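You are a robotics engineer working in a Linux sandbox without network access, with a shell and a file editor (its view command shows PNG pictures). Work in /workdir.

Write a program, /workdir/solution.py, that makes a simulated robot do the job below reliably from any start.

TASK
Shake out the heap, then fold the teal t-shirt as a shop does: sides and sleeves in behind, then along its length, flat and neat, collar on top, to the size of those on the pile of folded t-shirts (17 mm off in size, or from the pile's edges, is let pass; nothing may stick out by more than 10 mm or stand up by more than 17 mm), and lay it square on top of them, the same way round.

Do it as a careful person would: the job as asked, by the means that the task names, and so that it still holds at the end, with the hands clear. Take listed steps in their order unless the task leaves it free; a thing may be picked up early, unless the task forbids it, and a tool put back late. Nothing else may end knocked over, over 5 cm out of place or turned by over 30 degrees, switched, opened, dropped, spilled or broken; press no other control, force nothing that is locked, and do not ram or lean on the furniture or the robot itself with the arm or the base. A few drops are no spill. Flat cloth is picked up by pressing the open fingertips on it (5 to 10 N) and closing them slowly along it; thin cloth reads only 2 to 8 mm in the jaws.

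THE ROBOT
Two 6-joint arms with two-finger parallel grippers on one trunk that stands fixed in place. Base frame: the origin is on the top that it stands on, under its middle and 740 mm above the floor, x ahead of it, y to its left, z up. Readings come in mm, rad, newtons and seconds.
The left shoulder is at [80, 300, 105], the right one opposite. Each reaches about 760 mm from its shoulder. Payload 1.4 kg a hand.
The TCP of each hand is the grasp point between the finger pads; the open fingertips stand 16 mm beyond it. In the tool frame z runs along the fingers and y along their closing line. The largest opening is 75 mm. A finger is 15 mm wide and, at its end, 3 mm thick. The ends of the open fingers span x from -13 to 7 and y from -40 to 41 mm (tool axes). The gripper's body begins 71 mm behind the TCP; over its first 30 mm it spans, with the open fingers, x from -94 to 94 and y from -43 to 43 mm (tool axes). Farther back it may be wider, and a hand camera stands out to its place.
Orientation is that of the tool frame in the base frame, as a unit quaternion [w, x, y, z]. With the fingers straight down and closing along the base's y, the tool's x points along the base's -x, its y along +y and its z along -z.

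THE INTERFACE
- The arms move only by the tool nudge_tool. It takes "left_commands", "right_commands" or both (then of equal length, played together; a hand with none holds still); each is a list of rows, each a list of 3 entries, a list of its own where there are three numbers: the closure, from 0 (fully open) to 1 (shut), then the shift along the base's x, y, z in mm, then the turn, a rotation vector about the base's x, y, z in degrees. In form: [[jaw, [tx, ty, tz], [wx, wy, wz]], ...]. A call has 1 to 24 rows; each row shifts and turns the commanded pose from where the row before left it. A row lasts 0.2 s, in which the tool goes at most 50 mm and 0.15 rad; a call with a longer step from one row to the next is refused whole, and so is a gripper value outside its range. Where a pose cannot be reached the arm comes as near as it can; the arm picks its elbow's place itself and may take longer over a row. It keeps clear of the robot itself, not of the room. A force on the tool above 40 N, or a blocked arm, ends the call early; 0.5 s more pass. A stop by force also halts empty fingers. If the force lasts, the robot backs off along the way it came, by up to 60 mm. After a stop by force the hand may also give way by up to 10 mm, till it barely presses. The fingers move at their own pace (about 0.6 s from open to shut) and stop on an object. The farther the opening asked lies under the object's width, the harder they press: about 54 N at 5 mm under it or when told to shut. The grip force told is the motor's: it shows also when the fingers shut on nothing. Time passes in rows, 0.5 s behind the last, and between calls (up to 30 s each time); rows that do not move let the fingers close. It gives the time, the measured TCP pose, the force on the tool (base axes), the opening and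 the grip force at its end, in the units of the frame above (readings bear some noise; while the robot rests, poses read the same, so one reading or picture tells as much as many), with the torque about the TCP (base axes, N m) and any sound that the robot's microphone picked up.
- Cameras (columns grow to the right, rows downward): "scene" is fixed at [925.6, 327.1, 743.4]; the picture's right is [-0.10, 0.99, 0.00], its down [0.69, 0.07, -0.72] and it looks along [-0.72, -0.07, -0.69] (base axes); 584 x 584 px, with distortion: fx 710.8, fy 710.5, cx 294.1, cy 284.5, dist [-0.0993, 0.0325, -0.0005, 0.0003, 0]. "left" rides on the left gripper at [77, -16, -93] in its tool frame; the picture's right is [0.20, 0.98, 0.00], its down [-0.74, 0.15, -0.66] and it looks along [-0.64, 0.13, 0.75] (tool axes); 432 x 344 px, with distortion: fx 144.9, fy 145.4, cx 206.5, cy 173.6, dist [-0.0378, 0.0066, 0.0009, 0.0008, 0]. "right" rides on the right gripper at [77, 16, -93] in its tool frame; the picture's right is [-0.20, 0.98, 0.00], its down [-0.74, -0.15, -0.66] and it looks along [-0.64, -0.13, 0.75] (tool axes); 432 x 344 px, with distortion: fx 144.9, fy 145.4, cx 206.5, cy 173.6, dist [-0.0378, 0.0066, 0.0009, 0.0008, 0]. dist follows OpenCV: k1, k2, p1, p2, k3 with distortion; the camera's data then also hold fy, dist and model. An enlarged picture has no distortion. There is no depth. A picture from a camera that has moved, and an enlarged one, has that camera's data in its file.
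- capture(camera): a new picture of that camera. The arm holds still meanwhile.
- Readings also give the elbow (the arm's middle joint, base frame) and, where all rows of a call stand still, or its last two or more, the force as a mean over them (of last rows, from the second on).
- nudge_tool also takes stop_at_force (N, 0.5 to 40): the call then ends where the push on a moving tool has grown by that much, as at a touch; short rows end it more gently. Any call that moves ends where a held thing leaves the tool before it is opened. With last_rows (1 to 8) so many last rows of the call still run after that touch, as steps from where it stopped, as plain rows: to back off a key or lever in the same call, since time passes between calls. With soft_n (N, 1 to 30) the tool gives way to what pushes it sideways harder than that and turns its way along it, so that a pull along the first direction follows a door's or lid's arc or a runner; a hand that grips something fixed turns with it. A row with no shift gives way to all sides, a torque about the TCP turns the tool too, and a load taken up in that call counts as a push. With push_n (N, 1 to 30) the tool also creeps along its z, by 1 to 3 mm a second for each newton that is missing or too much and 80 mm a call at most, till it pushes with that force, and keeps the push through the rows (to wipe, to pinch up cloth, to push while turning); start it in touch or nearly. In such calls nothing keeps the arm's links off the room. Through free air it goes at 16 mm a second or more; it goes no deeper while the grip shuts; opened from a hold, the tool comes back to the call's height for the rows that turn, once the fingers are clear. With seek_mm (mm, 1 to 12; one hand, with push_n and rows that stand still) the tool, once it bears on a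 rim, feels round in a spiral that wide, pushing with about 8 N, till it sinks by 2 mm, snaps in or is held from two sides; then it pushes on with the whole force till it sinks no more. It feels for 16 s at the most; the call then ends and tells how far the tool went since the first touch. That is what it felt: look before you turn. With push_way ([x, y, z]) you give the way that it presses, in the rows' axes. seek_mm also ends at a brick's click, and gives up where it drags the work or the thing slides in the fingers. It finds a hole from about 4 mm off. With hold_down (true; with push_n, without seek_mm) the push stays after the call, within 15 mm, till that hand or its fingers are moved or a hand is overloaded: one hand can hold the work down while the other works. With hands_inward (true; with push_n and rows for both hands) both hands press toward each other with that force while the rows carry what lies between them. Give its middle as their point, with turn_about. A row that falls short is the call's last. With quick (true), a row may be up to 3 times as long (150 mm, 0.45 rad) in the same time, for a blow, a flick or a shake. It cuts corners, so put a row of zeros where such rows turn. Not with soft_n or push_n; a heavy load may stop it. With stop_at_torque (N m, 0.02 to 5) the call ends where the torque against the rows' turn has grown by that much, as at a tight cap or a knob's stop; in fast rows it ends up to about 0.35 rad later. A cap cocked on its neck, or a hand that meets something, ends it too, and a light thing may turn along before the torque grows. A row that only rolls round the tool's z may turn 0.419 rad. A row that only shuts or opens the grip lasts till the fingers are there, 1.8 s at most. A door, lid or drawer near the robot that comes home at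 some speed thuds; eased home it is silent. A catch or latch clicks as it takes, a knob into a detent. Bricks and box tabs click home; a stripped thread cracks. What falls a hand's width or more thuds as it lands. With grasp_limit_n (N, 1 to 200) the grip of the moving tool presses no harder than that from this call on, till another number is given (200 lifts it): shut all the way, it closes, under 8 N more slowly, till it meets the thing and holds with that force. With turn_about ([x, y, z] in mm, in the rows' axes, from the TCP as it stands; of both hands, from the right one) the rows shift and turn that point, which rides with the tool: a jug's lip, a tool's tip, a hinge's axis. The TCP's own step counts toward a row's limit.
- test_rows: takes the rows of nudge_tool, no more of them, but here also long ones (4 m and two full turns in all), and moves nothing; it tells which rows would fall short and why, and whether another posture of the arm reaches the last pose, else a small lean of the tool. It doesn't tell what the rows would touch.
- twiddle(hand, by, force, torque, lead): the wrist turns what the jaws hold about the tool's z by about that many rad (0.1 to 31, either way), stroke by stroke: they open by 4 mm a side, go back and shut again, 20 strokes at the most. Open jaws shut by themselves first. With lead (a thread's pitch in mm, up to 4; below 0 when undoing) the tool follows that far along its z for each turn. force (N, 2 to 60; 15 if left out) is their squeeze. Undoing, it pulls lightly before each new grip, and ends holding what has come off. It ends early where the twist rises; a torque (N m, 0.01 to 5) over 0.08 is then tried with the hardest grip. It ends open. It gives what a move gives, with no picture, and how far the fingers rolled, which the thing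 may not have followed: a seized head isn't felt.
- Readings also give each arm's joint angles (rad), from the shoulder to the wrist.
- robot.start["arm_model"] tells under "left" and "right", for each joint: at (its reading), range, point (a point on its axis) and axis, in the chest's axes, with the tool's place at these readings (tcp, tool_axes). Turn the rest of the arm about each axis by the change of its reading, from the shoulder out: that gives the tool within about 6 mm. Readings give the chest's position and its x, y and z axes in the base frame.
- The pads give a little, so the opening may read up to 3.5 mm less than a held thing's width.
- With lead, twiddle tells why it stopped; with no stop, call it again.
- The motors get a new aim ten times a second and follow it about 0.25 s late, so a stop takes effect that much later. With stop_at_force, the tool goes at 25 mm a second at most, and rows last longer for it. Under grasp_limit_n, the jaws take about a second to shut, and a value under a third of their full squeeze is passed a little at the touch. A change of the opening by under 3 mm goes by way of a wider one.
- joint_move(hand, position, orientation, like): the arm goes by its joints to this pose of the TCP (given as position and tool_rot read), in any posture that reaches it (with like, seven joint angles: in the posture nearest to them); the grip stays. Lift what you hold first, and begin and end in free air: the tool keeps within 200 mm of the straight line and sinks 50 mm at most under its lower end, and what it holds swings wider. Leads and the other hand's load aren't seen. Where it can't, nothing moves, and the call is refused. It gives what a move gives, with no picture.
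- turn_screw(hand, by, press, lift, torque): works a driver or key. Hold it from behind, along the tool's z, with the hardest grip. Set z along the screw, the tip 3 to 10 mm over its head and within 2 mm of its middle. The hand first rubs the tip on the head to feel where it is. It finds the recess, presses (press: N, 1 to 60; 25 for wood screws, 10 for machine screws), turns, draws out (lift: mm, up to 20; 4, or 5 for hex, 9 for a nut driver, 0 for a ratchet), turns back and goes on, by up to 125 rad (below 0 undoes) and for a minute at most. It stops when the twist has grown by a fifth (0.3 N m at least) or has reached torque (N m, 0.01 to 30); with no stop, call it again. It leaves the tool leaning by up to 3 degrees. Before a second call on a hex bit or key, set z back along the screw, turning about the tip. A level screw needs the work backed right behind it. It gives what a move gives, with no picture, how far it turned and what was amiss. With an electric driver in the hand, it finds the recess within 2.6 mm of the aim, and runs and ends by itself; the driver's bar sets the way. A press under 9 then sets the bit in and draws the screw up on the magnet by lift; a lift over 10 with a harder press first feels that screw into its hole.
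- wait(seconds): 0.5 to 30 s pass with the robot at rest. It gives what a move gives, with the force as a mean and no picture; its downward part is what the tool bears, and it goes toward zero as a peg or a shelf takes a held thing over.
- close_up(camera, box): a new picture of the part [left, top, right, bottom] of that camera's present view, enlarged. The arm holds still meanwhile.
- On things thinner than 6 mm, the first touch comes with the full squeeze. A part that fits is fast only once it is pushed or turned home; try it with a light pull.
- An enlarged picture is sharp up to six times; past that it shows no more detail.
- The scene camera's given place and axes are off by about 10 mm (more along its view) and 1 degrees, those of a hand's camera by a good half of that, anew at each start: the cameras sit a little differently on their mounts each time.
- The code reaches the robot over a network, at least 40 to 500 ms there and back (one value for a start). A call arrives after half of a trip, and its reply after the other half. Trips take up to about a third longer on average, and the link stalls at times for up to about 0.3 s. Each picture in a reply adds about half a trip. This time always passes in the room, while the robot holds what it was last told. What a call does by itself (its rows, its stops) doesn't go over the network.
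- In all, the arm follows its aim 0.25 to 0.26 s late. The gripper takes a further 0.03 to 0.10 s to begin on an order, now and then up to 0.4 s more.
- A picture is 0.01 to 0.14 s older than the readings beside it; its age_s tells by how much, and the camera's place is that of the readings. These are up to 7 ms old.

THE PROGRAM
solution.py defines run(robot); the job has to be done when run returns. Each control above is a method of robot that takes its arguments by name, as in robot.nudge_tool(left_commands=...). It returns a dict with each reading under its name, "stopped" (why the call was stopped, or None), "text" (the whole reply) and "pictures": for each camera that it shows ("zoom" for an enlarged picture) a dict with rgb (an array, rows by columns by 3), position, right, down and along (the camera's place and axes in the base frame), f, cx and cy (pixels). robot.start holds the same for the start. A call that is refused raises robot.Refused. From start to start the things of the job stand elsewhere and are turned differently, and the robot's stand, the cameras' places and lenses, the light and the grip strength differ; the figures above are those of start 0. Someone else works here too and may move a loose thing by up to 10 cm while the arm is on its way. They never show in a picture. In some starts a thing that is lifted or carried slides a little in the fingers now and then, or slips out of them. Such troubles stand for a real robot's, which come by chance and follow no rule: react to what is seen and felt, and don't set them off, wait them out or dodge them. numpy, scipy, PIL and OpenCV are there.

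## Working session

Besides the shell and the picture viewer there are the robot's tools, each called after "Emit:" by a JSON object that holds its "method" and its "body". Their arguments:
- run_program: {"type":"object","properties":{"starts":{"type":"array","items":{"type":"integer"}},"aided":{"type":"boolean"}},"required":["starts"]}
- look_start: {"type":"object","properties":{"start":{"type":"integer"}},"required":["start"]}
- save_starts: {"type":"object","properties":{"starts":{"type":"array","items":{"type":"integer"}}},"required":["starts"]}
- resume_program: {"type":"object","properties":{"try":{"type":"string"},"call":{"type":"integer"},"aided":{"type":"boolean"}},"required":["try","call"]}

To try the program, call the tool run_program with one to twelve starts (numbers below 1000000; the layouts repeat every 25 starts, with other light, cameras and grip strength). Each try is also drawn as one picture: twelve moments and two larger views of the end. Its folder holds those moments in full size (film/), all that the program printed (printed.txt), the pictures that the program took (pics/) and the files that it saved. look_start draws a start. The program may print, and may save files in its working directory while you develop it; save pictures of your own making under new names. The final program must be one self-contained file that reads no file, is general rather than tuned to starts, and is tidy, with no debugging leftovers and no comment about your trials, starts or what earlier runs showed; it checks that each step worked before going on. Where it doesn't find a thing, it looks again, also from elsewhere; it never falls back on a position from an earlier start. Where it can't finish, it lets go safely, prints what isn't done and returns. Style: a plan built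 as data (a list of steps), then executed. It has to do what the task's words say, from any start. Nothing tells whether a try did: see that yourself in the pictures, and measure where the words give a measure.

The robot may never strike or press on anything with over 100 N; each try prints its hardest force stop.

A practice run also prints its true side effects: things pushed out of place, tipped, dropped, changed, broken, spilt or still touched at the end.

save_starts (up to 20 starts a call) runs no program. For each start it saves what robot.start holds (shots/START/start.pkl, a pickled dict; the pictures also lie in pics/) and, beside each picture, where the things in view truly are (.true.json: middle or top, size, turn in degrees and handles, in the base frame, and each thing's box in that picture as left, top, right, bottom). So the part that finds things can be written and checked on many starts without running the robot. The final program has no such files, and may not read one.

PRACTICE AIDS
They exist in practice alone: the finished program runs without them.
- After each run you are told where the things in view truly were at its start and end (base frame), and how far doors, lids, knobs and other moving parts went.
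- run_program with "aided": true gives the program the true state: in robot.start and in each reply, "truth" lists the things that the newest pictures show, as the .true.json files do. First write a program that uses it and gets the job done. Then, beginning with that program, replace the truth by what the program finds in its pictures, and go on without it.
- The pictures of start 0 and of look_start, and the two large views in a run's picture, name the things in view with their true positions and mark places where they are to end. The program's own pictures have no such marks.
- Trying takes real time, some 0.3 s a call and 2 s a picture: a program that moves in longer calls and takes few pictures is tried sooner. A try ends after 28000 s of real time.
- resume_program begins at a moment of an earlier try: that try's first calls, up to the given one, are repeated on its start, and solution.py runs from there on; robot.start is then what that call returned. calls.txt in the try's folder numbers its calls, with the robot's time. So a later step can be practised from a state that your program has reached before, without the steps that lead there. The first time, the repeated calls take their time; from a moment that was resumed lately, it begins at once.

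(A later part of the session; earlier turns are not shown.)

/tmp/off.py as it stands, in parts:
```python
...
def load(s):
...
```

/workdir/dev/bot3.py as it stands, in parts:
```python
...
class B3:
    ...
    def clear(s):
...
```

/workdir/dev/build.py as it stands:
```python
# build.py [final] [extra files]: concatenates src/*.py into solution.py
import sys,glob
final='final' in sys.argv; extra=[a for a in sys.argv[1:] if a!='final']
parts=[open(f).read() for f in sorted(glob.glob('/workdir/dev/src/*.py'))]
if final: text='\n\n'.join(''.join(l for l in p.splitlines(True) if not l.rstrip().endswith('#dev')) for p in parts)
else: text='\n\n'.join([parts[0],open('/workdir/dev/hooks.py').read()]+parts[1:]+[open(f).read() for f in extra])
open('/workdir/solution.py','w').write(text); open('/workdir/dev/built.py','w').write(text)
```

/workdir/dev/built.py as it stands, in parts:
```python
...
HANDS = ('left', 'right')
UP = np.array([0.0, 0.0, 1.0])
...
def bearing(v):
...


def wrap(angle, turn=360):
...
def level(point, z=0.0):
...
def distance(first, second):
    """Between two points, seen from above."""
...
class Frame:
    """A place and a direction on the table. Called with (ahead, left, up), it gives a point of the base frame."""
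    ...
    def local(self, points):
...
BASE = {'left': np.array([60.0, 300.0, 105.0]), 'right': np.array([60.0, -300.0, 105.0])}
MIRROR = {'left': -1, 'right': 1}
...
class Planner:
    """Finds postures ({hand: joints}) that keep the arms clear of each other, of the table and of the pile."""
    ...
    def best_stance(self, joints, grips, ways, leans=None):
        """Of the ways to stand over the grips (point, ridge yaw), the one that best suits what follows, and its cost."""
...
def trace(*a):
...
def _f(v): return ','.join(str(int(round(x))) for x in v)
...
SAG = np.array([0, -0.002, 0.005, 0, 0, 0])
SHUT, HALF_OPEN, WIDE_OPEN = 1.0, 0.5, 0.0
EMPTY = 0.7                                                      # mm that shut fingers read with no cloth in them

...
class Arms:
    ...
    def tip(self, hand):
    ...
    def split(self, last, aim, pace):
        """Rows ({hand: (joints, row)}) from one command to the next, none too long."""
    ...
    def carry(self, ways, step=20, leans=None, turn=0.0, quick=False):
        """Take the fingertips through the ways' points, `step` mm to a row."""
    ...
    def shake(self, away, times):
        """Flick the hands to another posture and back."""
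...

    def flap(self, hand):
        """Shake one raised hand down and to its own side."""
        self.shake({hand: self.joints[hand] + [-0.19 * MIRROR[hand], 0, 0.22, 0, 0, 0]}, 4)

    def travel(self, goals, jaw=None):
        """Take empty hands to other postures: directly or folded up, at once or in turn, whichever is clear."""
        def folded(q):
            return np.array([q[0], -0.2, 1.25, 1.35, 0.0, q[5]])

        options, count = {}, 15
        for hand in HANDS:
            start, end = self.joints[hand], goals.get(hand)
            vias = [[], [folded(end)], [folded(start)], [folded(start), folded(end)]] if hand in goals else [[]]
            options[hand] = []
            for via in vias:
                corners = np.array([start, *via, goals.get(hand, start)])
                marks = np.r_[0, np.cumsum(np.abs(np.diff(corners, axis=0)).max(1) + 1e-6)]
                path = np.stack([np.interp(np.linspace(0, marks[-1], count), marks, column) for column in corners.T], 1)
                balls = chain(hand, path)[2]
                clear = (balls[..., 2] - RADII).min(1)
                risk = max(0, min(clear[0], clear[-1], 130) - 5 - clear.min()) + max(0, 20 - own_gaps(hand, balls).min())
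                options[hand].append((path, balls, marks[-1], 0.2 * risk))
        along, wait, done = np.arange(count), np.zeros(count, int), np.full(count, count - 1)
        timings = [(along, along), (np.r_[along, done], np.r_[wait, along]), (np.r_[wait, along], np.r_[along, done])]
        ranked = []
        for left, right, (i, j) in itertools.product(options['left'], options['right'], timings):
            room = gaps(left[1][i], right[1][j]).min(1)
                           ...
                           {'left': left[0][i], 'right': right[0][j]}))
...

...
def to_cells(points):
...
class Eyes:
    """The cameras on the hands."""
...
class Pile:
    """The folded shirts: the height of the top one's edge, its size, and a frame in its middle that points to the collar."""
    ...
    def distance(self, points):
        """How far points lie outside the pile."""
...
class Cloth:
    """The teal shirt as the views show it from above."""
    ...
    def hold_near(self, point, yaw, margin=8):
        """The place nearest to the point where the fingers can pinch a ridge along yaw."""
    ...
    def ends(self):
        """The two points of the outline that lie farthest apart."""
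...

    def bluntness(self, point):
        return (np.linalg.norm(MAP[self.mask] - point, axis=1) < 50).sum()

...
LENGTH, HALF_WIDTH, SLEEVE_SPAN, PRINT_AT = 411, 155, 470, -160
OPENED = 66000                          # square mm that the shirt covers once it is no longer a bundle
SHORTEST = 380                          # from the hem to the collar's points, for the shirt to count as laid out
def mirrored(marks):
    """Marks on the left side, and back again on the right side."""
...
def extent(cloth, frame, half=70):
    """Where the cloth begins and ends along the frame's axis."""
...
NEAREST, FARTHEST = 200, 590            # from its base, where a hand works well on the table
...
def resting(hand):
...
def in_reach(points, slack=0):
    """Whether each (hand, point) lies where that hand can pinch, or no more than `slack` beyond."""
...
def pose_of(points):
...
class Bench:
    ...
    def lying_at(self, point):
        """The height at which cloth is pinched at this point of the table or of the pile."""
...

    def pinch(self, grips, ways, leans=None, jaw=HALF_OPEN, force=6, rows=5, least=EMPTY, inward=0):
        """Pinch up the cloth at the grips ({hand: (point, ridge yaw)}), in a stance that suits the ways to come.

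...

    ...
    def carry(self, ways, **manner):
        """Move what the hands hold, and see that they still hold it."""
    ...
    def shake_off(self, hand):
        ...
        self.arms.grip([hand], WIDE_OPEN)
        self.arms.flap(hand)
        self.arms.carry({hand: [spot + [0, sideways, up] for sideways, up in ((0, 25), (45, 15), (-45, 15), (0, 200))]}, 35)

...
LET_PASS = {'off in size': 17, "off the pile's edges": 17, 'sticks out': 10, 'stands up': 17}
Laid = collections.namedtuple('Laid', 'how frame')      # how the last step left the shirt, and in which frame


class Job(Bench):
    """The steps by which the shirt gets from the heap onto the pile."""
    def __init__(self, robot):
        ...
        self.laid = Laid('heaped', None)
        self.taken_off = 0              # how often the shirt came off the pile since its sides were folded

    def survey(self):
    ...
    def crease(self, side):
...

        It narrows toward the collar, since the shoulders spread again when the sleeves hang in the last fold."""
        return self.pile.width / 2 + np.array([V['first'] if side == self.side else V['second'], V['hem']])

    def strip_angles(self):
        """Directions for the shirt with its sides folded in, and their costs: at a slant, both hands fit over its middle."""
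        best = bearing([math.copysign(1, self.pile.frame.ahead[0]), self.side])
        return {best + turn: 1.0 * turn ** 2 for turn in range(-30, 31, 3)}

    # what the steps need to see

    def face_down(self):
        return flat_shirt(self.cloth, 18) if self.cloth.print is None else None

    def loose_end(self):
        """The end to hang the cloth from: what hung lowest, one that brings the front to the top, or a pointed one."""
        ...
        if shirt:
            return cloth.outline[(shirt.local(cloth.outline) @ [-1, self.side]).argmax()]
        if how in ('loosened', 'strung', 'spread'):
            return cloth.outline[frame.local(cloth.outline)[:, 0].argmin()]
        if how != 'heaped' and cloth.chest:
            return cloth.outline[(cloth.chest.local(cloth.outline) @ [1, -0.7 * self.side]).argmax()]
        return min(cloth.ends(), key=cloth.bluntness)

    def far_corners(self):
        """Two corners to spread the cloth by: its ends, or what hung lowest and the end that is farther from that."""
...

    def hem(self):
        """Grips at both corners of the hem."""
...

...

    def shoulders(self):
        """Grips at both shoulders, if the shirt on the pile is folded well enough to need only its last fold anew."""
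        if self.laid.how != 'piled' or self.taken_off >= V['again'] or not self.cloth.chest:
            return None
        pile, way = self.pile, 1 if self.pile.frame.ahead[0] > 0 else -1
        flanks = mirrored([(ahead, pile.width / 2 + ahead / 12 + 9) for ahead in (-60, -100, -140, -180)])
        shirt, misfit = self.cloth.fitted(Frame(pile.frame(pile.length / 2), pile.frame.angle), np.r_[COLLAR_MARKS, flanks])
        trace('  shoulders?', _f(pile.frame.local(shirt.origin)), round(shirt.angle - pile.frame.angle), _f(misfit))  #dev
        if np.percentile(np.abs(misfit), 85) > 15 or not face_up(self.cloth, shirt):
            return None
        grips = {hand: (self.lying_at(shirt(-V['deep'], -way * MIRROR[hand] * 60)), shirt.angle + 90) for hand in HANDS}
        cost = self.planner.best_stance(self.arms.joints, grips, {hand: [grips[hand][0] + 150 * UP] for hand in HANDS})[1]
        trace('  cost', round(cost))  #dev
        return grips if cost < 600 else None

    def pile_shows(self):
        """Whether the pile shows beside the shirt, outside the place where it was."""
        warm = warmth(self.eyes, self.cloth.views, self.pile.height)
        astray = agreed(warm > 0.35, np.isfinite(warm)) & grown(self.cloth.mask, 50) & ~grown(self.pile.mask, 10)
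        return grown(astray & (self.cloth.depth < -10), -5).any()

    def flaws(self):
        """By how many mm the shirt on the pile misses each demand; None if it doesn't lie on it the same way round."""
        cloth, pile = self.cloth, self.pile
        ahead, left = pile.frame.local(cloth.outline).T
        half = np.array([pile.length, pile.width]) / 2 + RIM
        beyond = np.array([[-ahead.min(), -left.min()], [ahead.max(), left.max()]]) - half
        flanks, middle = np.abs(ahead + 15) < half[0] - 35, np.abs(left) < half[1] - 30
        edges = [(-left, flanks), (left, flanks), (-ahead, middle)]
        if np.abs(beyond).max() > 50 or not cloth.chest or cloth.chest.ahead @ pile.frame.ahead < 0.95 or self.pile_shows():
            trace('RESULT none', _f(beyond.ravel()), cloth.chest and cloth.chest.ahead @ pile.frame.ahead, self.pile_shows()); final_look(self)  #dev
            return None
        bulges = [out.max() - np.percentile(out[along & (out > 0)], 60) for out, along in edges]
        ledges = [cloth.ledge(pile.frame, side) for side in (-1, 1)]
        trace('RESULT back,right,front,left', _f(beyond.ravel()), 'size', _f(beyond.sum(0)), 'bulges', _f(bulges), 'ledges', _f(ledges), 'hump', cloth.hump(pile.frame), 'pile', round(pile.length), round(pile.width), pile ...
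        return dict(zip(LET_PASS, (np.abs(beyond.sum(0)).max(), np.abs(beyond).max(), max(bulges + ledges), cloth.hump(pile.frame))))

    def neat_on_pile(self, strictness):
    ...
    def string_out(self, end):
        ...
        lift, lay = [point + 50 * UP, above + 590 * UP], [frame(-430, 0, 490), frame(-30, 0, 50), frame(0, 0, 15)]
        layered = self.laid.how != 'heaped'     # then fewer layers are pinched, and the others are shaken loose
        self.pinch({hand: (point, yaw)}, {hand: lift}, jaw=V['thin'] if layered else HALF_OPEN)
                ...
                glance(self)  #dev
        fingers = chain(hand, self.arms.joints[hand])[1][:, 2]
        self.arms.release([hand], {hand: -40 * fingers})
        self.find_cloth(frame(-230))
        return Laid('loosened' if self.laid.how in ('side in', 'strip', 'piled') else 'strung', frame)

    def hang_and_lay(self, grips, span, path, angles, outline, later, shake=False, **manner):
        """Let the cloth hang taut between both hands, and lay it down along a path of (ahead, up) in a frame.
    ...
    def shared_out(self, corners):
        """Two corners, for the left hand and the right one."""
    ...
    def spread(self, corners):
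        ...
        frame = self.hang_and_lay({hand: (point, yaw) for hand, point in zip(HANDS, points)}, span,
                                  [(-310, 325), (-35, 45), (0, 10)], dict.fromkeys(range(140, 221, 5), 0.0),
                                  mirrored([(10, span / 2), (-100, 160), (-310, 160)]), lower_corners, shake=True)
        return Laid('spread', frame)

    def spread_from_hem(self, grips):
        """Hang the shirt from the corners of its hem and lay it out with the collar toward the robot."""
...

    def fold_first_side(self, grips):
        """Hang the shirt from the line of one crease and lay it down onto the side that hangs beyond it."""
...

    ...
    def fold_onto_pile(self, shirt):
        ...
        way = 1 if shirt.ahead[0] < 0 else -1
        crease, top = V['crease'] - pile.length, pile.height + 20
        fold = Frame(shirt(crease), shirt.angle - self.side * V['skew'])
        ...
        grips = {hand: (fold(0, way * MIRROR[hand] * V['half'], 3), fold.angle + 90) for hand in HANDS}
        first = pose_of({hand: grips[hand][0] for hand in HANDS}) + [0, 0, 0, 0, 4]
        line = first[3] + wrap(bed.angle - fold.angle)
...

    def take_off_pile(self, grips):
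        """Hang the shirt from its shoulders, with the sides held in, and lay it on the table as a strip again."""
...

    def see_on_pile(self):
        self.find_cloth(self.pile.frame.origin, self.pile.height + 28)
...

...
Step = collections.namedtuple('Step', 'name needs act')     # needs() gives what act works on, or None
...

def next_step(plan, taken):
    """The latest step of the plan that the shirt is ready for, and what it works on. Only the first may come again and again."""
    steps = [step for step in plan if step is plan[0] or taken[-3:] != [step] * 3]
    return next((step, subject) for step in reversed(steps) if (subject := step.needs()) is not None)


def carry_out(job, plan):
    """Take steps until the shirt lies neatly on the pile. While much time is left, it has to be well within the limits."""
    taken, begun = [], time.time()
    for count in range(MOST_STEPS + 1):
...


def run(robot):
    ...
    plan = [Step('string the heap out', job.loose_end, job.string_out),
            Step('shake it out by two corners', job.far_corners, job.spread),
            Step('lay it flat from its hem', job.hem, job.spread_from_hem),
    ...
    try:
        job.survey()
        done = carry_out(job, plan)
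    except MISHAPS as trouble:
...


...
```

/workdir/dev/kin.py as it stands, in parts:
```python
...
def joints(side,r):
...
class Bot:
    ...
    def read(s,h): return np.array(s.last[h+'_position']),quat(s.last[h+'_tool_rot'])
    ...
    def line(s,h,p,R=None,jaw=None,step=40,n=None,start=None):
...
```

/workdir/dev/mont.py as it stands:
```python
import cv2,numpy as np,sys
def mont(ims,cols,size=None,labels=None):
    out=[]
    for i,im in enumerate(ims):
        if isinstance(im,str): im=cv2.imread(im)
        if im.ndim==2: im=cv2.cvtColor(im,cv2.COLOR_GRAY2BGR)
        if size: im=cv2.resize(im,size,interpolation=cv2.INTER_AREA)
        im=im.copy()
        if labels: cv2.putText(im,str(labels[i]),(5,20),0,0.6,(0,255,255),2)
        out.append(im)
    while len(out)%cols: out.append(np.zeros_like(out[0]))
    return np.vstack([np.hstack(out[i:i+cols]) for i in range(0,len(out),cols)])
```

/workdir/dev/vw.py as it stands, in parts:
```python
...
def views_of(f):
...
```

```bash
cd /workdir/dev; cp -r src src_058; cat > /tmp/ed3.py <<'EOF'
import sys,re; sys.path.insert(0,'/tmp'); from sub import sub
def cut(f,a,b,new):
    p=f'/workdir/dev/src/{f}.py'; s=open(p).read(); i=s.index(a); j=s.index(b,i); open(p,'w').write(s[:i]+new+s[j:])
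cut('h_run','def next_step','def carry_out','''def next_step(plan, taken):
    """The latest step of the plan that the shirt is ready for, and what it works on.

    The first step can always be taken, and begins the work anew. Any other that keeps coming in vain is passed over."""
    recent = list(itertools.takewhile(lambda step: step is not plan[0], reversed(taken[-7:])))
    return next((step, subject) for step in reversed(plan) if recent.count(step) < 3 and (subject := step.needs()) is not None)


''')
cut('h_run',"            Step('shake it out by","    try:\n        job.survey",'''            Step('undo its folds by its shoulders', job.shoulders, job.unfold),
            Step('shake it out by two corners', job.far_corners, job.spread),
            Step('pull its hem open', job.gathered_hem, job.pull_hem_open),
            Step('lay it flat from its hem', job.hem, job.lay_flat),
            Step('fold the first side in behind', job.first_crease, job.fold_first_side),
            Step('fold the second side in behind', job.second_crease, job.fold_second_side),
            Step('fold it along its length onto the pile', job.strip, job.fold_onto_pile)]
''')
sub('g_job','''        self.taken_off = 0              # how often the shirt came off the pile since its sides were folded
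''','')
sub('g_job','''        self.taken_off = 0
''','')
sub('g_job','''Laid = collections.namedtuple('Laid', 'how frame')      # how the last step left the shirt, and in which frame
''','''Laid = collections.namedtuple('Laid', 'how frame')      # how the last step left the shirt, and in which frame
FOLDED = ('side in', 'strip', 'piled')
''')
sub('g_job',"self.laid.how in ('side in', 'strip', 'piled') else","self.laid.how in FOLDED else")
sub('g_job',"np.array([V['first'] if side == self.side else V['second'], V['hem']])","np.array([-15.5 if side == self.side else -8.5, -9.5])")
sub('g_job',"return self.pile.width / 2 + np.array([-15.5 if side == self.side else -8.5, -9.5])","return self.pile.width / 2 - np.array([15.5 if side == self.side else 8.5, 9.5])")
cut('g_job','    def strip_angles','    # what the steps need','''    def strip_angles(self):
        """Directions for the shirt with its sides folded in, and their costs.

        At a slant both hands fit over its middle; but the wrists can't turn it from there to point at the robot."""
        pile = self.pile.frame
        best = pile.angle - 10 * self.side if pile.ahead[0] < -0.92 else bearing([math.copysign(1, pile.ahead[0]), self.side])
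        return {best + turn: 1.0 * turn ** 2 for turn in range(-30, 31, 3)}

''')
sub('g_job','''    def loose_end(self):''','''    def upright(self):
        """A frame at the collar, if the shirt lies face up along the line in which it was last laid."""
        chest, frame = self.cloth.chest, self.laid.frame
        if not (chest and frame and abs(chest.ahead @ frame.ahead) > 0.85):
            return None
        axis = Frame(chest.origin, chest.angle + wrap(frame.angle - chest.angle, 180) / 2)
        return Frame(axis(extent(self.cloth, axis)[1]), axis.angle)

    def loose_end(self):''')
sub('g_job',"if how in ('loosened', 'strung', 'spread'):","if how in ('loosened', 'strung', 'unfolded', 'spread'):")
cut('g_job','    def far_corners','    def hem(self)','''    def shoulders(self):
        """Grips beside the collar, where the shirt is folded but not well enough to go on."""
        shirt = self.upright() if self.laid.how in (*FOLDED, 'flat') else None
        if not shirt:
            return None
        yaw = shirt.angle + 90
        points = self.shared_out([self.lying_at(self.cloth.hold_near(shirt(-30, left), yaw, 2)) for left in (60, -60)])
        return self.workable({hand: (point, yaw) for hand, point in zip(HANDS, points)})

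    def far_corners(self):
        """Two corners to spread the cloth by: its sleeves, its ends, or what hung lowest and the end farther from that."""
        cloth, shirt, (how, frame) = self.cloth, self.upright(), self.laid
        if how == 'flat' and shirt:
            corners = [cloth.farthest(shirt, [0.3, side]) for side in (1, -1)]
        elif how != 'strung' and (how != 'spread' or cloth.area < OPENED):
            return None
        elif how == 'strung' or (cloth.chest and cloth.chest.ahead @ frame.ahead > 0.8):
            corners = cloth.ends()
        else:
            lowest = cloth.farthest(frame, [-1, 0])
            corners = lowest, max((cloth.farthest(frame, [0, side]) for side in (1, -1)), key=lambda end: distance(end, lowest))
        corners = self.shared_out(corners)
        front_away = not cloth.chest or level(corners[1] - corners[0]) @ cloth.chest.left > 0
        return corners if front_away and distance(*corners) > 355 and in_reach(zip(HANDS, corners), 40) else None

    def gathered_hem(self):
        """Grips at both corners of the hem, where the shirt lies at full length but its hem is narrower than it should be."""
        shirt = self.upright() if self.laid.how in ('unfolded', 'spread') else None
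        if not shirt:
            return None
        corners = self.shared_out([self.cloth.farthest(shirt, [-1, 0.7 * side]) for side in (1, -1)])
        if shirt.local(corners)[:, 0].max() > 40 - SHORTEST or not 140 < distance(*corners) < 2 * HALF_WIDTH - 25:
            return None
        yaw = bearing(corners[0] - corners[1])
        return self.workable({hand: (self.lying_at(self.cloth.hold_near(corner, yaw, 5)), yaw) for hand, corner in zip(HANDS, corners)})

''')
cut('g_job','    def shoulders(self):\n        """Grips at both shoulders','    def pile_shows','')
sub('g_job','return cloth.outline[(shirt.local(cloth.outline) @ [-1, self.side]).argmax()]','return cloth.farthest(shirt, [-1, self.side])')
sub('g_job','return cloth.outline[frame.local(cloth.outline)[:, 0].argmin()]','return cloth.farthest(frame, [-1, 0])')
sub('g_job','return cloth.outline[(cloth.chest.local(cloth.outline) @ [1, -0.7 * self.side]).argmax()]','return cloth.farthest(cloth.chest, [1, -0.7 * self.side])')
sub('d_things','''    def bluntness(self''','''    def farthest(self, frame, way):
        """The point of the outline that lies farthest in the way (ahead, left) of the frame."""
        return self.outline[(frame.local(self.outline) @ way).argmax()]

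    def bluntness(self''')
cut('g_job',"        layered = self.laid.how","        fingers = chain",'''        self.pinch({hand: (point, yaw)}, {hand: lift}, jaw=HALF_OPEN if self.laid.how == 'heaped' else NARROW)
        for way in (lift, lay):
            turn = bearing(way[-1] - BASE[hand]) - bearing(self.arms.tip(hand) - BASE[hand])
            self.carry({hand: way}, step=36, turn=turn)
''')
sub('b_arms','''SHUT, HALF_OPEN, WIDE_OPEN = 1.0, 0.5, 0.0
''','''SHUT, NARROW, HALF_OPEN, WIDE_OPEN = 1.0, 0.6, 0.5, 0.0          # the narrower the jaws begin, the fewer layers they pinch
''')
cut('b_arms','    def flap(self','    def travel','')
sub('f_bench','''        self.arms.flap(hand)
''','''        self.arms.shake({hand: self.arms.joints[hand] + [-0.19 * MIRROR[hand], 0, 0.22, 0, 0, 0]}, 4)
''')
sub('f_bench','''    def pinch(self, grips''','''    def workable(self, grips):
        """The grips, if both hands reach them and have room to pinch there; else None."""
        ways = {hand: [point + 60 * UP] for hand, (point, _) in grips.items()}
        reached = in_reach((hand, point) for hand, (point, _) in grips.items())
        trace('  workable?', reached, reached and round(self.planner.best_stance(self.arms.joints, grips, ways)[1]))  #dev
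        return grips if reached and self.planner.best_stance(self.arms.joints, grips, ways)[1] < 700 else None

    def pinch(self, grips''')
cut('g_job','    def take_off_pile','    def see_on_pile','')
cut('g_job','    def spread_from_hem','    def fold_first_side','''    def unfold(self, grips):
        """Hang the shirt from its shoulders, so that its folds fall open, and lay it out face up."""
        span, length = distance(grips['left'][0], grips['right'][0]) + 6, LENGTH - 30
        angles = TOWARD_ROBOT if self.cloth.chest.ahead[0] < 0 else self.strip_angles()
        hem_corners = [(hand, 20 - length, 0, 540) for hand in HANDS]
        frame = self.hang_and_lay(grips, span, [(-length, length + 15), (-35, 45), (0, 12)], angles,
                                  mirrored([(30, 70), (-60, 150), (-length, 130)]), hem_corners, jaw=NARROW)
        return Laid('unfolded', frame)

    def lay_from_hem(self, grips, span, **manner):
        """Hang the shirt from the corners of its hem and lay it out with the collar toward the robot."""
        collar_hand, hem_hand = HANDS[::self.side]
        crease_ends = [(collar_hand, 35 - LENGTH, -90 * self.side, FARTHEST), (hem_hand, -5, -90 * self.side, 605)]
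        outline = mirrored([(20, 150), (-190, 155), (-290, 190), (-LENGTH, 70)])
        frame = self.hang_and_lay(grips, span, [(-LENGTH, LENGTH + 15), (-35, 45), (0, 10)],
                                  dict.fromkeys(range(-30, 31, 3), 0.0), outline, crease_ends, **manner)
        return Laid('flat', frame)

    def pull_hem_open(self, grips):
        return self.lay_from_hem(grips, min(distance(grips['left'][0], grips['right'][0]) + 140, 2 * HALF_WIDTH - 25))

    def lay_flat(self, grips):
        return self.lay_from_hem(grips, distance(grips['left'][0], grips['right'][0]) - 20, inward=14)

''')
sub('g_job',"dict.fromkeys(range(140, 221, 5), 0.0),\n","TOWARD_ROBOT,\n")
sub('g_job',"FOLDED = ('side in', 'strip', 'piled')\n","FOLDED = ('side in', 'strip', 'piled')\nTOWARD_ROBOT = dict.fromkeys(range(140, 221, 5), 0.0)     # directions in which to lay cloth, and their costs\n")
cut('g_job',"        crease, top = V['crease']","        first = pose_of({hand: grips[hand][0]",'''        top = pile.height + 20
        fold = Frame(shirt(-pile.length - 6), shirt.angle - 2)      # the crease comes out slightly turned from the hands' line
        bed = Frame(pile.frame(-pile.length / 2), pile.frame.angle + 1.2)
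        grips = {hand: (fold(0, way * MIRROR[hand] * 40, 3), fold.angle + 90) for hand in HANDS}
''')
EOF
python /tmp/ed3.py; grep -n "V\[" src/*.py
cat > x_var.py <<'EOF'
def out_of_time(taken,index): return False
_neat=Job.neat_on_pile
def _forced(self,strictness):
    trace('ACCEPT',_neat(self,strictness)); return False
Job.neat_on_pile=_forced
EOF
python build.py x_var.py
cat > /tmp/e8.py <<'EOF'
import sys,glob,re,pickle; sys.path.insert(0,'/workdir/dev')
from vw import *
import built as B
notes=[]; B.trace=lambda *a:notes.append(a) if 'workable' in a[0] else None; B.mark=B.final_look=lambda *a,**k:None
HOW={'string':'strung','shake':'spread','lay it':'flat','fold the first':'side in','fold the second':'strip','fold it along':'piled','take it':'unfolded'}
def states(run,s):
    D=f'/workdir/data/{run}/{s}'; how='heaped'; place=None; pile=None
    for l in open(D+'/log.txt'):
        if l.startswith('OP '): how=next(v for k,v in HOW.items() if l[3:].startswith(k))
        m=re.match(r'  place (\S+),(\S+) (\S+)',l)
        if m: place=Frame((float(m[1]),float(m[2])),float(m[3])); ph=how
        m=re.match(r'SEEN k(\d+)',l)
        if m and place: yield m[1],how,place,D
def job_at(k,how,place,D):
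    d,W=views_of(f'{D}/k{k}_cloth.pkl'); e=Eyes.__new__(Eyes); e.wood=d['wood']
    sv=pickle.load(open(glob.glob(D+'/k*_survey.pkl')[0],'rb')); P=Pile.__new__(Pile); P.__dict__.update(sv['pile']); P.frame=Frame(*P.frame)
    j=Job.__new__(Job); j.pile,j.eyes,j.top=P,e,sv['top']; j.cloth=Cloth(e,W,d['height']); j.side=1 if P.frame.origin[1]<0 else -1
    j.planner=Planner(); j.planner.pile=P; j.arms=type('A',(),dict(joints={h:resting(h) for h in HANDS}))
    j.laid=Laid(how,P.frame if how=='piled' else Frame(place.origin,place.angle-90*j.side) if how in('side in','strip') else place); return j,d
if __name__=='__main__':
    ims=[];lab=[]
    for rs in sys.argv[3:]:
        for k,how,place,D in states(*rs.split('/')):
            if how not in sys.argv[2].split(','): continue
            j,d=job_at(k,how,place,D); notes.clear()
            if how=='spread' and j.hem(): continue
            g=j.shoulders() if how in FOLDED else j.gathered_hem()
            print(rs,k,how,'chest',j.cloth.chest and round(wrap(j.cloth.chest.angle-j.laid.frame.angle)),'upright',bool(j.upright()),notes,g and [(B._f(p),round(y)) for p,y in g.values()],flush=True)
            im=cv2.imread(f'{D}/top{k}.png')
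            for p,y in (g or {}).values():
                for a in(-1,1):
                    q=to_cells(Frame(p,y).place([(-7,a*17),(7,a*17)])).round().astype(int); cv2.line(im,(q[0][1]-170,q[0][0]-70),(q[1][1]-170,q[1][0]-70),(255,255,255),2)
            ims.append(im[30:330,20:400]); lab.append(f'{rs}:{k} {how}')
    cv2.imwrite(sys.argv[1],mont(ims,5,None,lab))
EOF
(python /tmp/e8.py /tmp/a.png unfolded,spread 058/{26,28,31,32,33,34,35,37,39,42,48,49} 057/{40,25,27,30} > /tmp/o1.txt 2>&1 & python /tmp/e8.py /tmp/b.png piled 058/{26,28,31,32,33,34,35,37,39,42,48,49} > /tmp/o2.txt 2>&1; wait); cat /tmp/o1.txt /tmp/o2.txt; cp /tmp/a.png m1.png
```

```text
058/26 006 spread chest None upright False [] None
058/26 021 unfolded chest 8 upright True [('  workable?', True, 872)] None
058/28 006 spread chest None upright False [] None
058/31 023 spread chest 106 upright False [] None
058/32 019 unfolded chest 7 upright True [('  workable?', True, 129)] [('548,22,2', 49), ('426,-126,2', 49)]
058/33 019 unfolded chest -9 upright True [('  workable?', True, 255)] [('546,10,2', 46), ('418,-126,2', 46)]
058/34 019 unfolded chest 9 upright True [] None
058/35 006 spread chest None upright False [] None
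058/35 021 unfolded chest 3 upright True [('  workable?', True, 580)] [('558,20,2', 47), ('450,-100,2', 47)]
058/37 019 unfolded chest -16 upright True [] None
058/39 019 unfolded chest 1 upright True [('  workable?', True, 337)] [('548,6,2', 53), ('438,-148,2', 53)]
058/42 019 unfolded chest 2 upright True [('  workable?', True, 136)] [('540,40,2', 50), ('420,-102,2', 50)]
058/48 006 spread chest None upright False [] None
058/48 021 unfolded chest 8 upright True [('  workable?', True, 270)] [('586,30,2', 51), ('456,-140,2', 51)]
058/49 019 unfolded chest 5 upright True [('  workable?', True, 250)] [('242,80,2', 64), ('130,-140,2', 64)]
057/40 007 spread chest None upright False [] None
057/40 009 spread chest None upright False [] None
057/40 014 spread chest None upright False [] None
057/40 017 spread chest None upright False [] None
057/25 025 spread chest None upright False [] None
057/25 028 spread chest None upright False [] None
057/27 021 spread chest None upright False [] None
057/27 028 spread chest None upright False [] None
057/30 006 spread chest None upright False [] None
057/30 023 spread chest None upright False [] None
057/30 026 spread chest None upright False [] None
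058/26 018 piled chest -3 upright True [('  workable?', True, 47)] [('254,-88,46', 213), ('156,-156,46', 213)]
058/28 018 piled chest 14 upright True [('  workable?', True, 48150)] None
058/31 016 piled chest 4 upright True [('  workable?', True, 539)] [('246,-96,46', 231), ('170,-192,46', 231)]
058/32 016 piled chest 4 upright True [('  workable?', True, 47)] [('162,-16,46', 239), ('102,-118,46', 239)]
058/33 016 piled chest 0 upright True [('  workable?', True, 129)] [('264,-68,46', 224), ('182,-152,46', 224)]
058/34 016 piled chest -4 upright True [('  workable?', True, 64)] [('174,14,46', 236), ('104,-86,46', 236)]
058/35 018 piled chest 6 upright True [('  workable?', True, 145)] [('224,-36,46', 238), ('160,-138,46', 238)]
058/37 016 piled chest 11 upright True [('  workable?', True, 81)] [('172,12,46', 234), ('102,-86,46', 234)]
058/39 016 piled chest 3 upright True [('  workable?', True, 331)] [('232,-82,46', 243), ('172,-182,46', 243)]
058/39 025 piled chest 5 upright True [('  workable?', True, 498)] [('218,-64,46', 243), ('166,-170,46', 243)]
058/42 016 piled chest 0 upright True [('  workable?', True, 20)] [('286,-24,46', 198), ('174,-58,46', 198)]
058/48 018 piled chest -15 upright True [('  workable?', True, 198)] [('194,-26,46', 251), ('162,-140,46', 251)]
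058/49 016 piled chest -23 upright True [('  workable?', True, 4)] [('328,238,66', 85), ('322,128,66', 85)]
```

View /workdir/dev/m1.png

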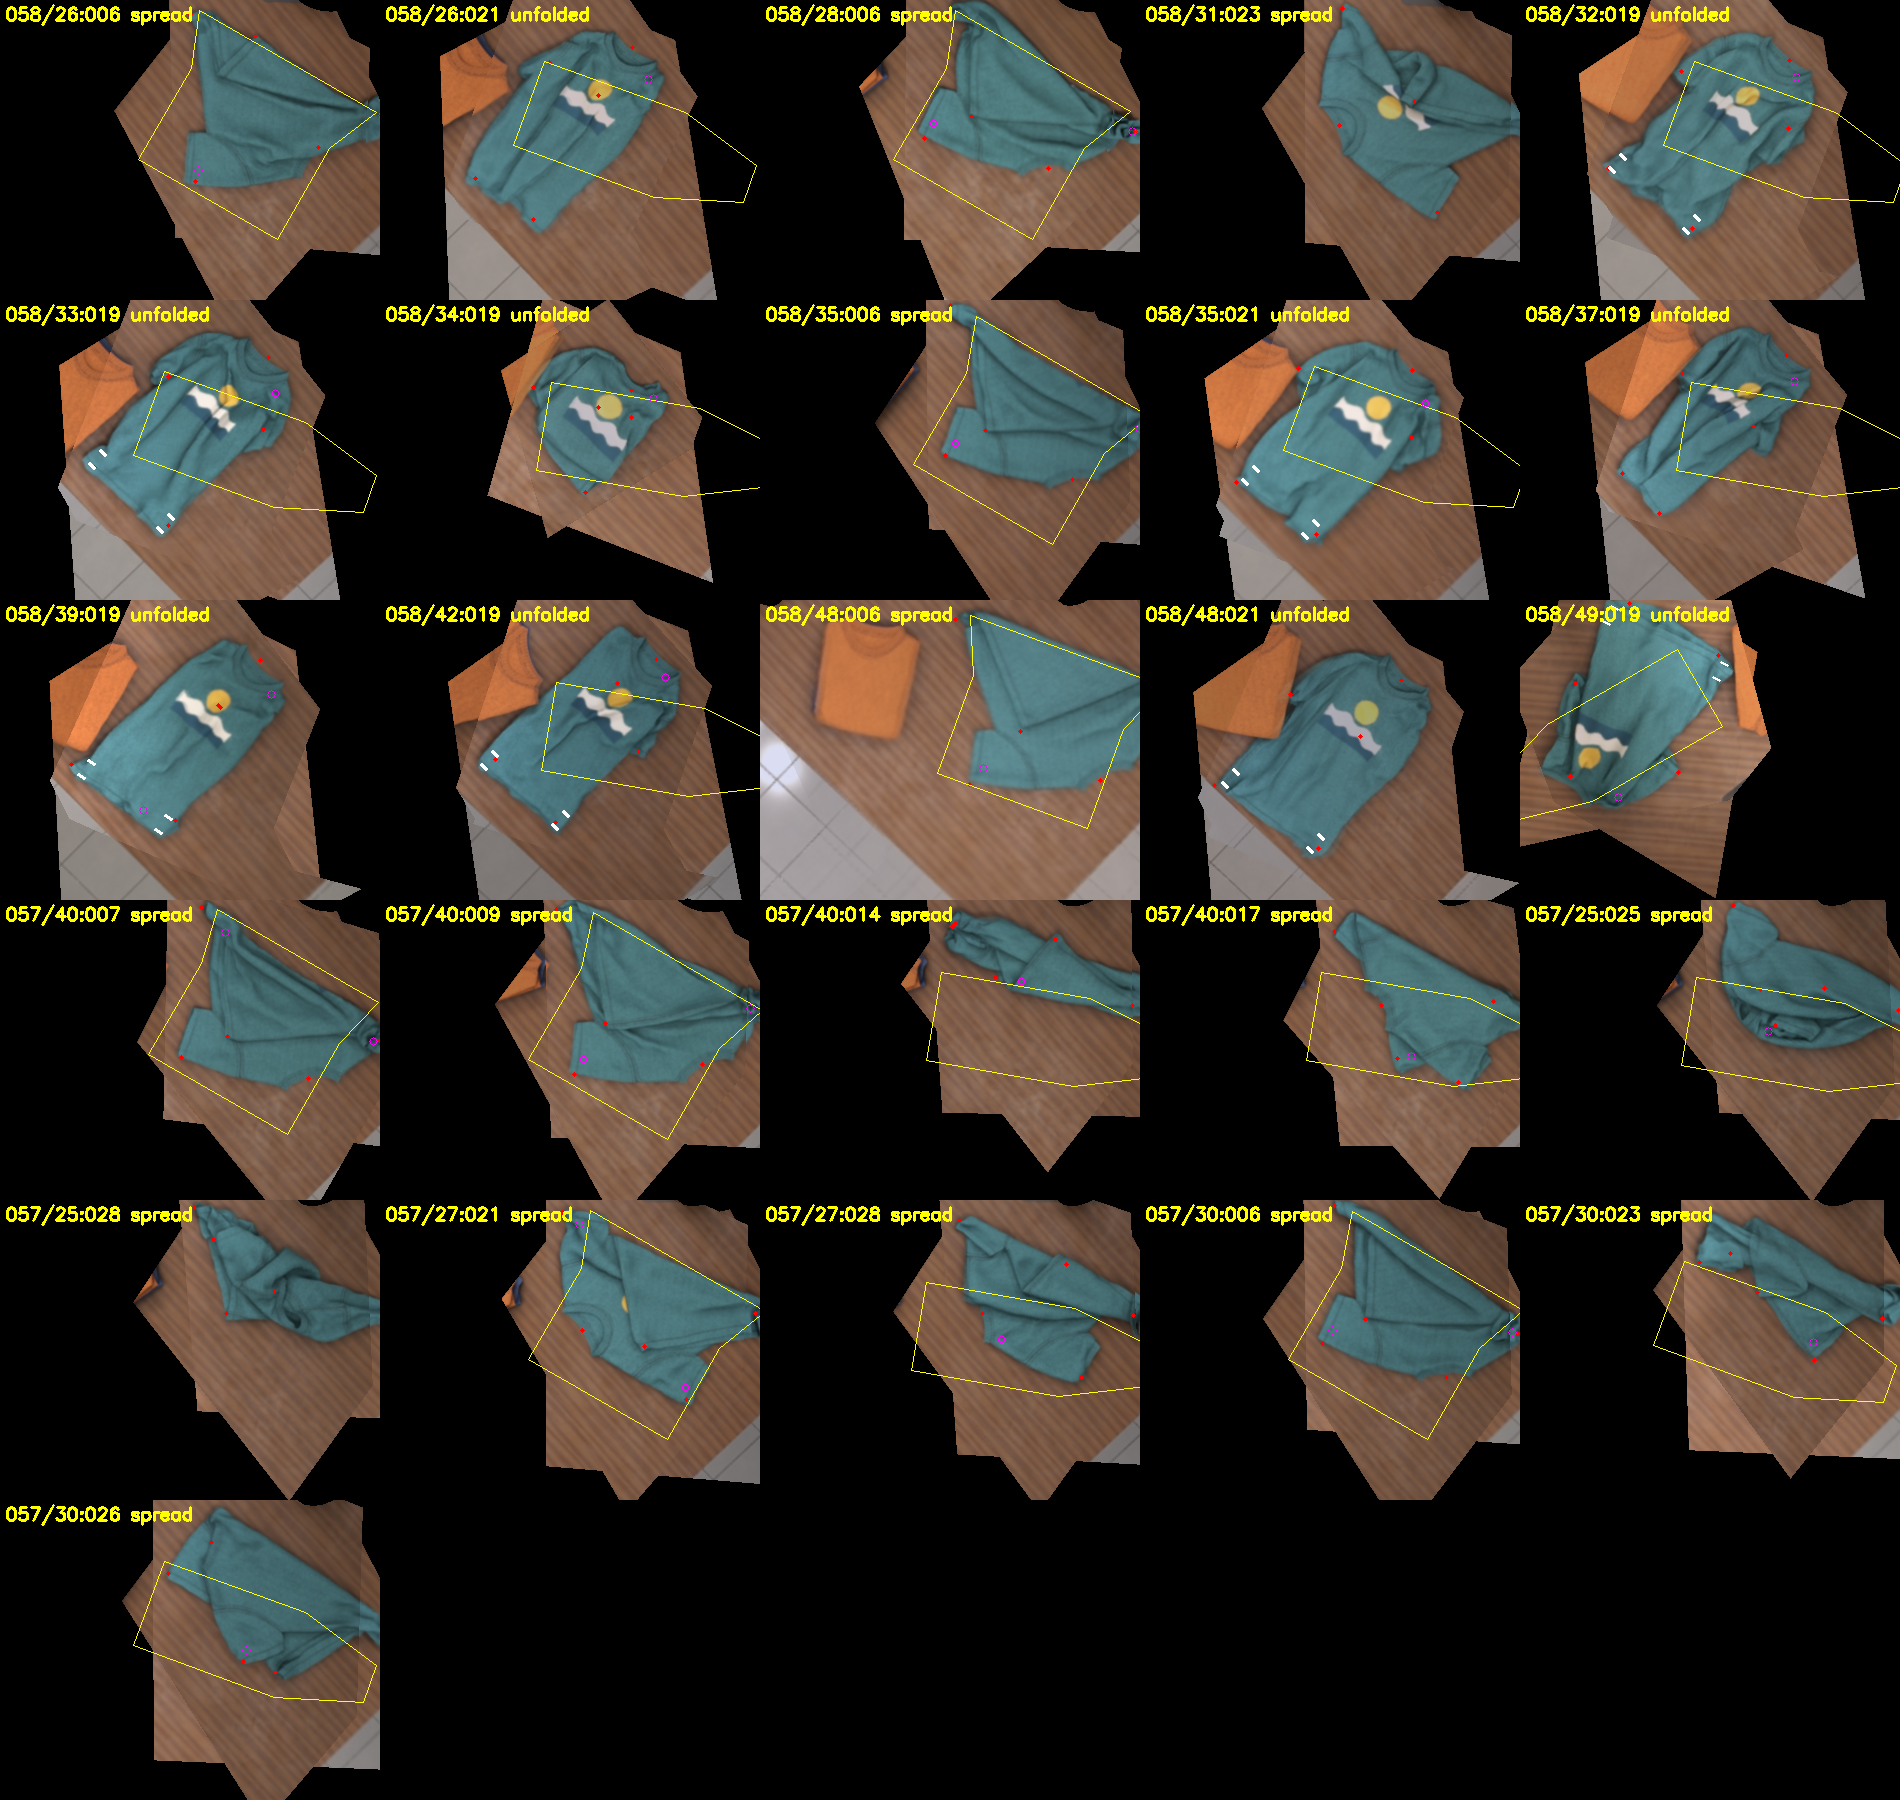

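```bash
cd /workdir/dev; ls; wc -l src/*.py; cat src/h_run.py; cat build.py
```

```text
__pycache__
arm.py
bot2.py
bot3.py
bot4.py
build.py
built.py
exp_final1.py
fitcol.py
geo.py
hooks.py
jerr.py
kin.py
lg.sh
log.txt
m1.png
m2.png
manh.py
mock.py
mont.py
rect.py
replay.py
see.py
src
src_048
src_050
src_052
src_053
src_054
src_055
src_056
src_057
src_058
srect.py
survey_search.py
t1.py
tops.py
tops2.py
two.sh
vw.py
x_aided.py
x_final.py
x_probe.py
x_probe2.py
x_probe3.py
x_var.py
  269 src/a_model.py
  181 src/b_arms.py
  241 src/c_eyes.py
  167 src/d_things.py
   65 src/e_shirt.py
  209 src/f_bench.py
  338 src/g_job.py
   58 src/h_run.py
 1528 total
# ------------------------------------------------------------------ the plan

Step = collections.namedtuple('Step', 'name needs act')     # needs() gives what act works on, or None
MOST_STEPS, MOST_SECONDS = 56, 4.2 * 3600
LAST_ROUND = 0.76                       # share of that allowance after which the shirt is not taken off the pile again


def next_step(plan, taken):
    """The latest step of the plan that the shirt is ready for, and what it works on.

    The first step can always be taken, and begins the work anew. Any other that keeps coming in vain is passed over."""
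    recent = list(itertools.takewhile(lambda step: step is not plan[0], reversed(taken[-7:])))
    return next((step, subject) for step in reversed(plan) if recent.count(step) < 3 and (subject := step.needs()) is not None)


def carry_out(job, plan):
    """Take steps until the shirt lies neatly on the pile. While much time is left, it has to be well within the limits."""
    taken, begun = [], time.time()
    for count in range(MOST_STEPS + 1):
        spent, piled = max(count / MOST_STEPS, (time.time() - begun) / MOST_SECONDS), job.laid.how == 'piled'
        try:
            if piled and job.neat_on_pile(np.interp(spent, (0.3, LAST_ROUND), (0.8, 1))):
                return True
            if spent >= (LAST_ROUND if piled else 1):
                break
            step, subject = next_step(plan, taken)
            if out_of_time([plan.index(each) for each in taken], plan.index(step)): return False  #dev
            print(step.name)
            trace('OP', step.name, 'min', round((_time.time() - _T0) / 60))  #dev
            taken.append(step)
            job.laid = step.act(subject)
        except MISHAPS as trouble:
            print('  trouble:', trouble)
            trace('TROUBLE', trouble if isinstance(trouble, Trouble) else __import__('traceback').format_exc()); glance(job)  #dev
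            job.recover()
    return False


def run(robot):
    job = Job(robot)
    plan = [Step('string the heap out', job.loose_end, job.string_out),
            Step('undo its folds by its shoulders', job.shoulders, job.unfold),
            Step('shake it out by two corners', job.far_corners, job.spread),
            Step('pull its hem open', job.gathered_hem, job.pull_hem_open),
            Step('lay it flat from its hem', job.hem, job.lay_flat),
            Step('fold the first side in behind', job.first_crease, job.fold_first_side),
            Step('fold the second side in behind', job.second_crease, job.fold_second_side),
            Step('fold it along its length onto the pile', job.strip, job.fold_onto_pile)]
    try:
        job.survey()
        done = carry_out(job, plan)
    except MISHAPS as trouble:
        print('giving up:', trouble)
        trace('GIVING UP', __import__('traceback').format_exc())  #dev
        done = False
        with contextlib.suppress(*MISHAPS):
            job.let_go()
    print('The teal shirt lies folded on the pile.' if done else 'Not done: the teal shirt is not neatly folded on the pile.')
# build.py [final] [extra files]: concatenates src/*.py into solution.py
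import sys,glob
final='final' in sys.argv; extra=[a for a in sys.argv[1:] if a!='final']
parts=[open(f).read() for f in sorted(glob.glob('/workdir/dev/src/*.py'))]
if final: text='\n\n'.join(''.join(l for l in p.splitlines(True) if not l.rstrip().endswith('#dev')) for p in parts)
else: text='\n\n'.join([parts[0],open('/workdir/dev/hooks.py').read()]+parts[1:]+[open(f).read() for f in extra])
open('/workdir/solution.py','w').write(text); open('/workdir/dev/built.py','w').write(text)
```

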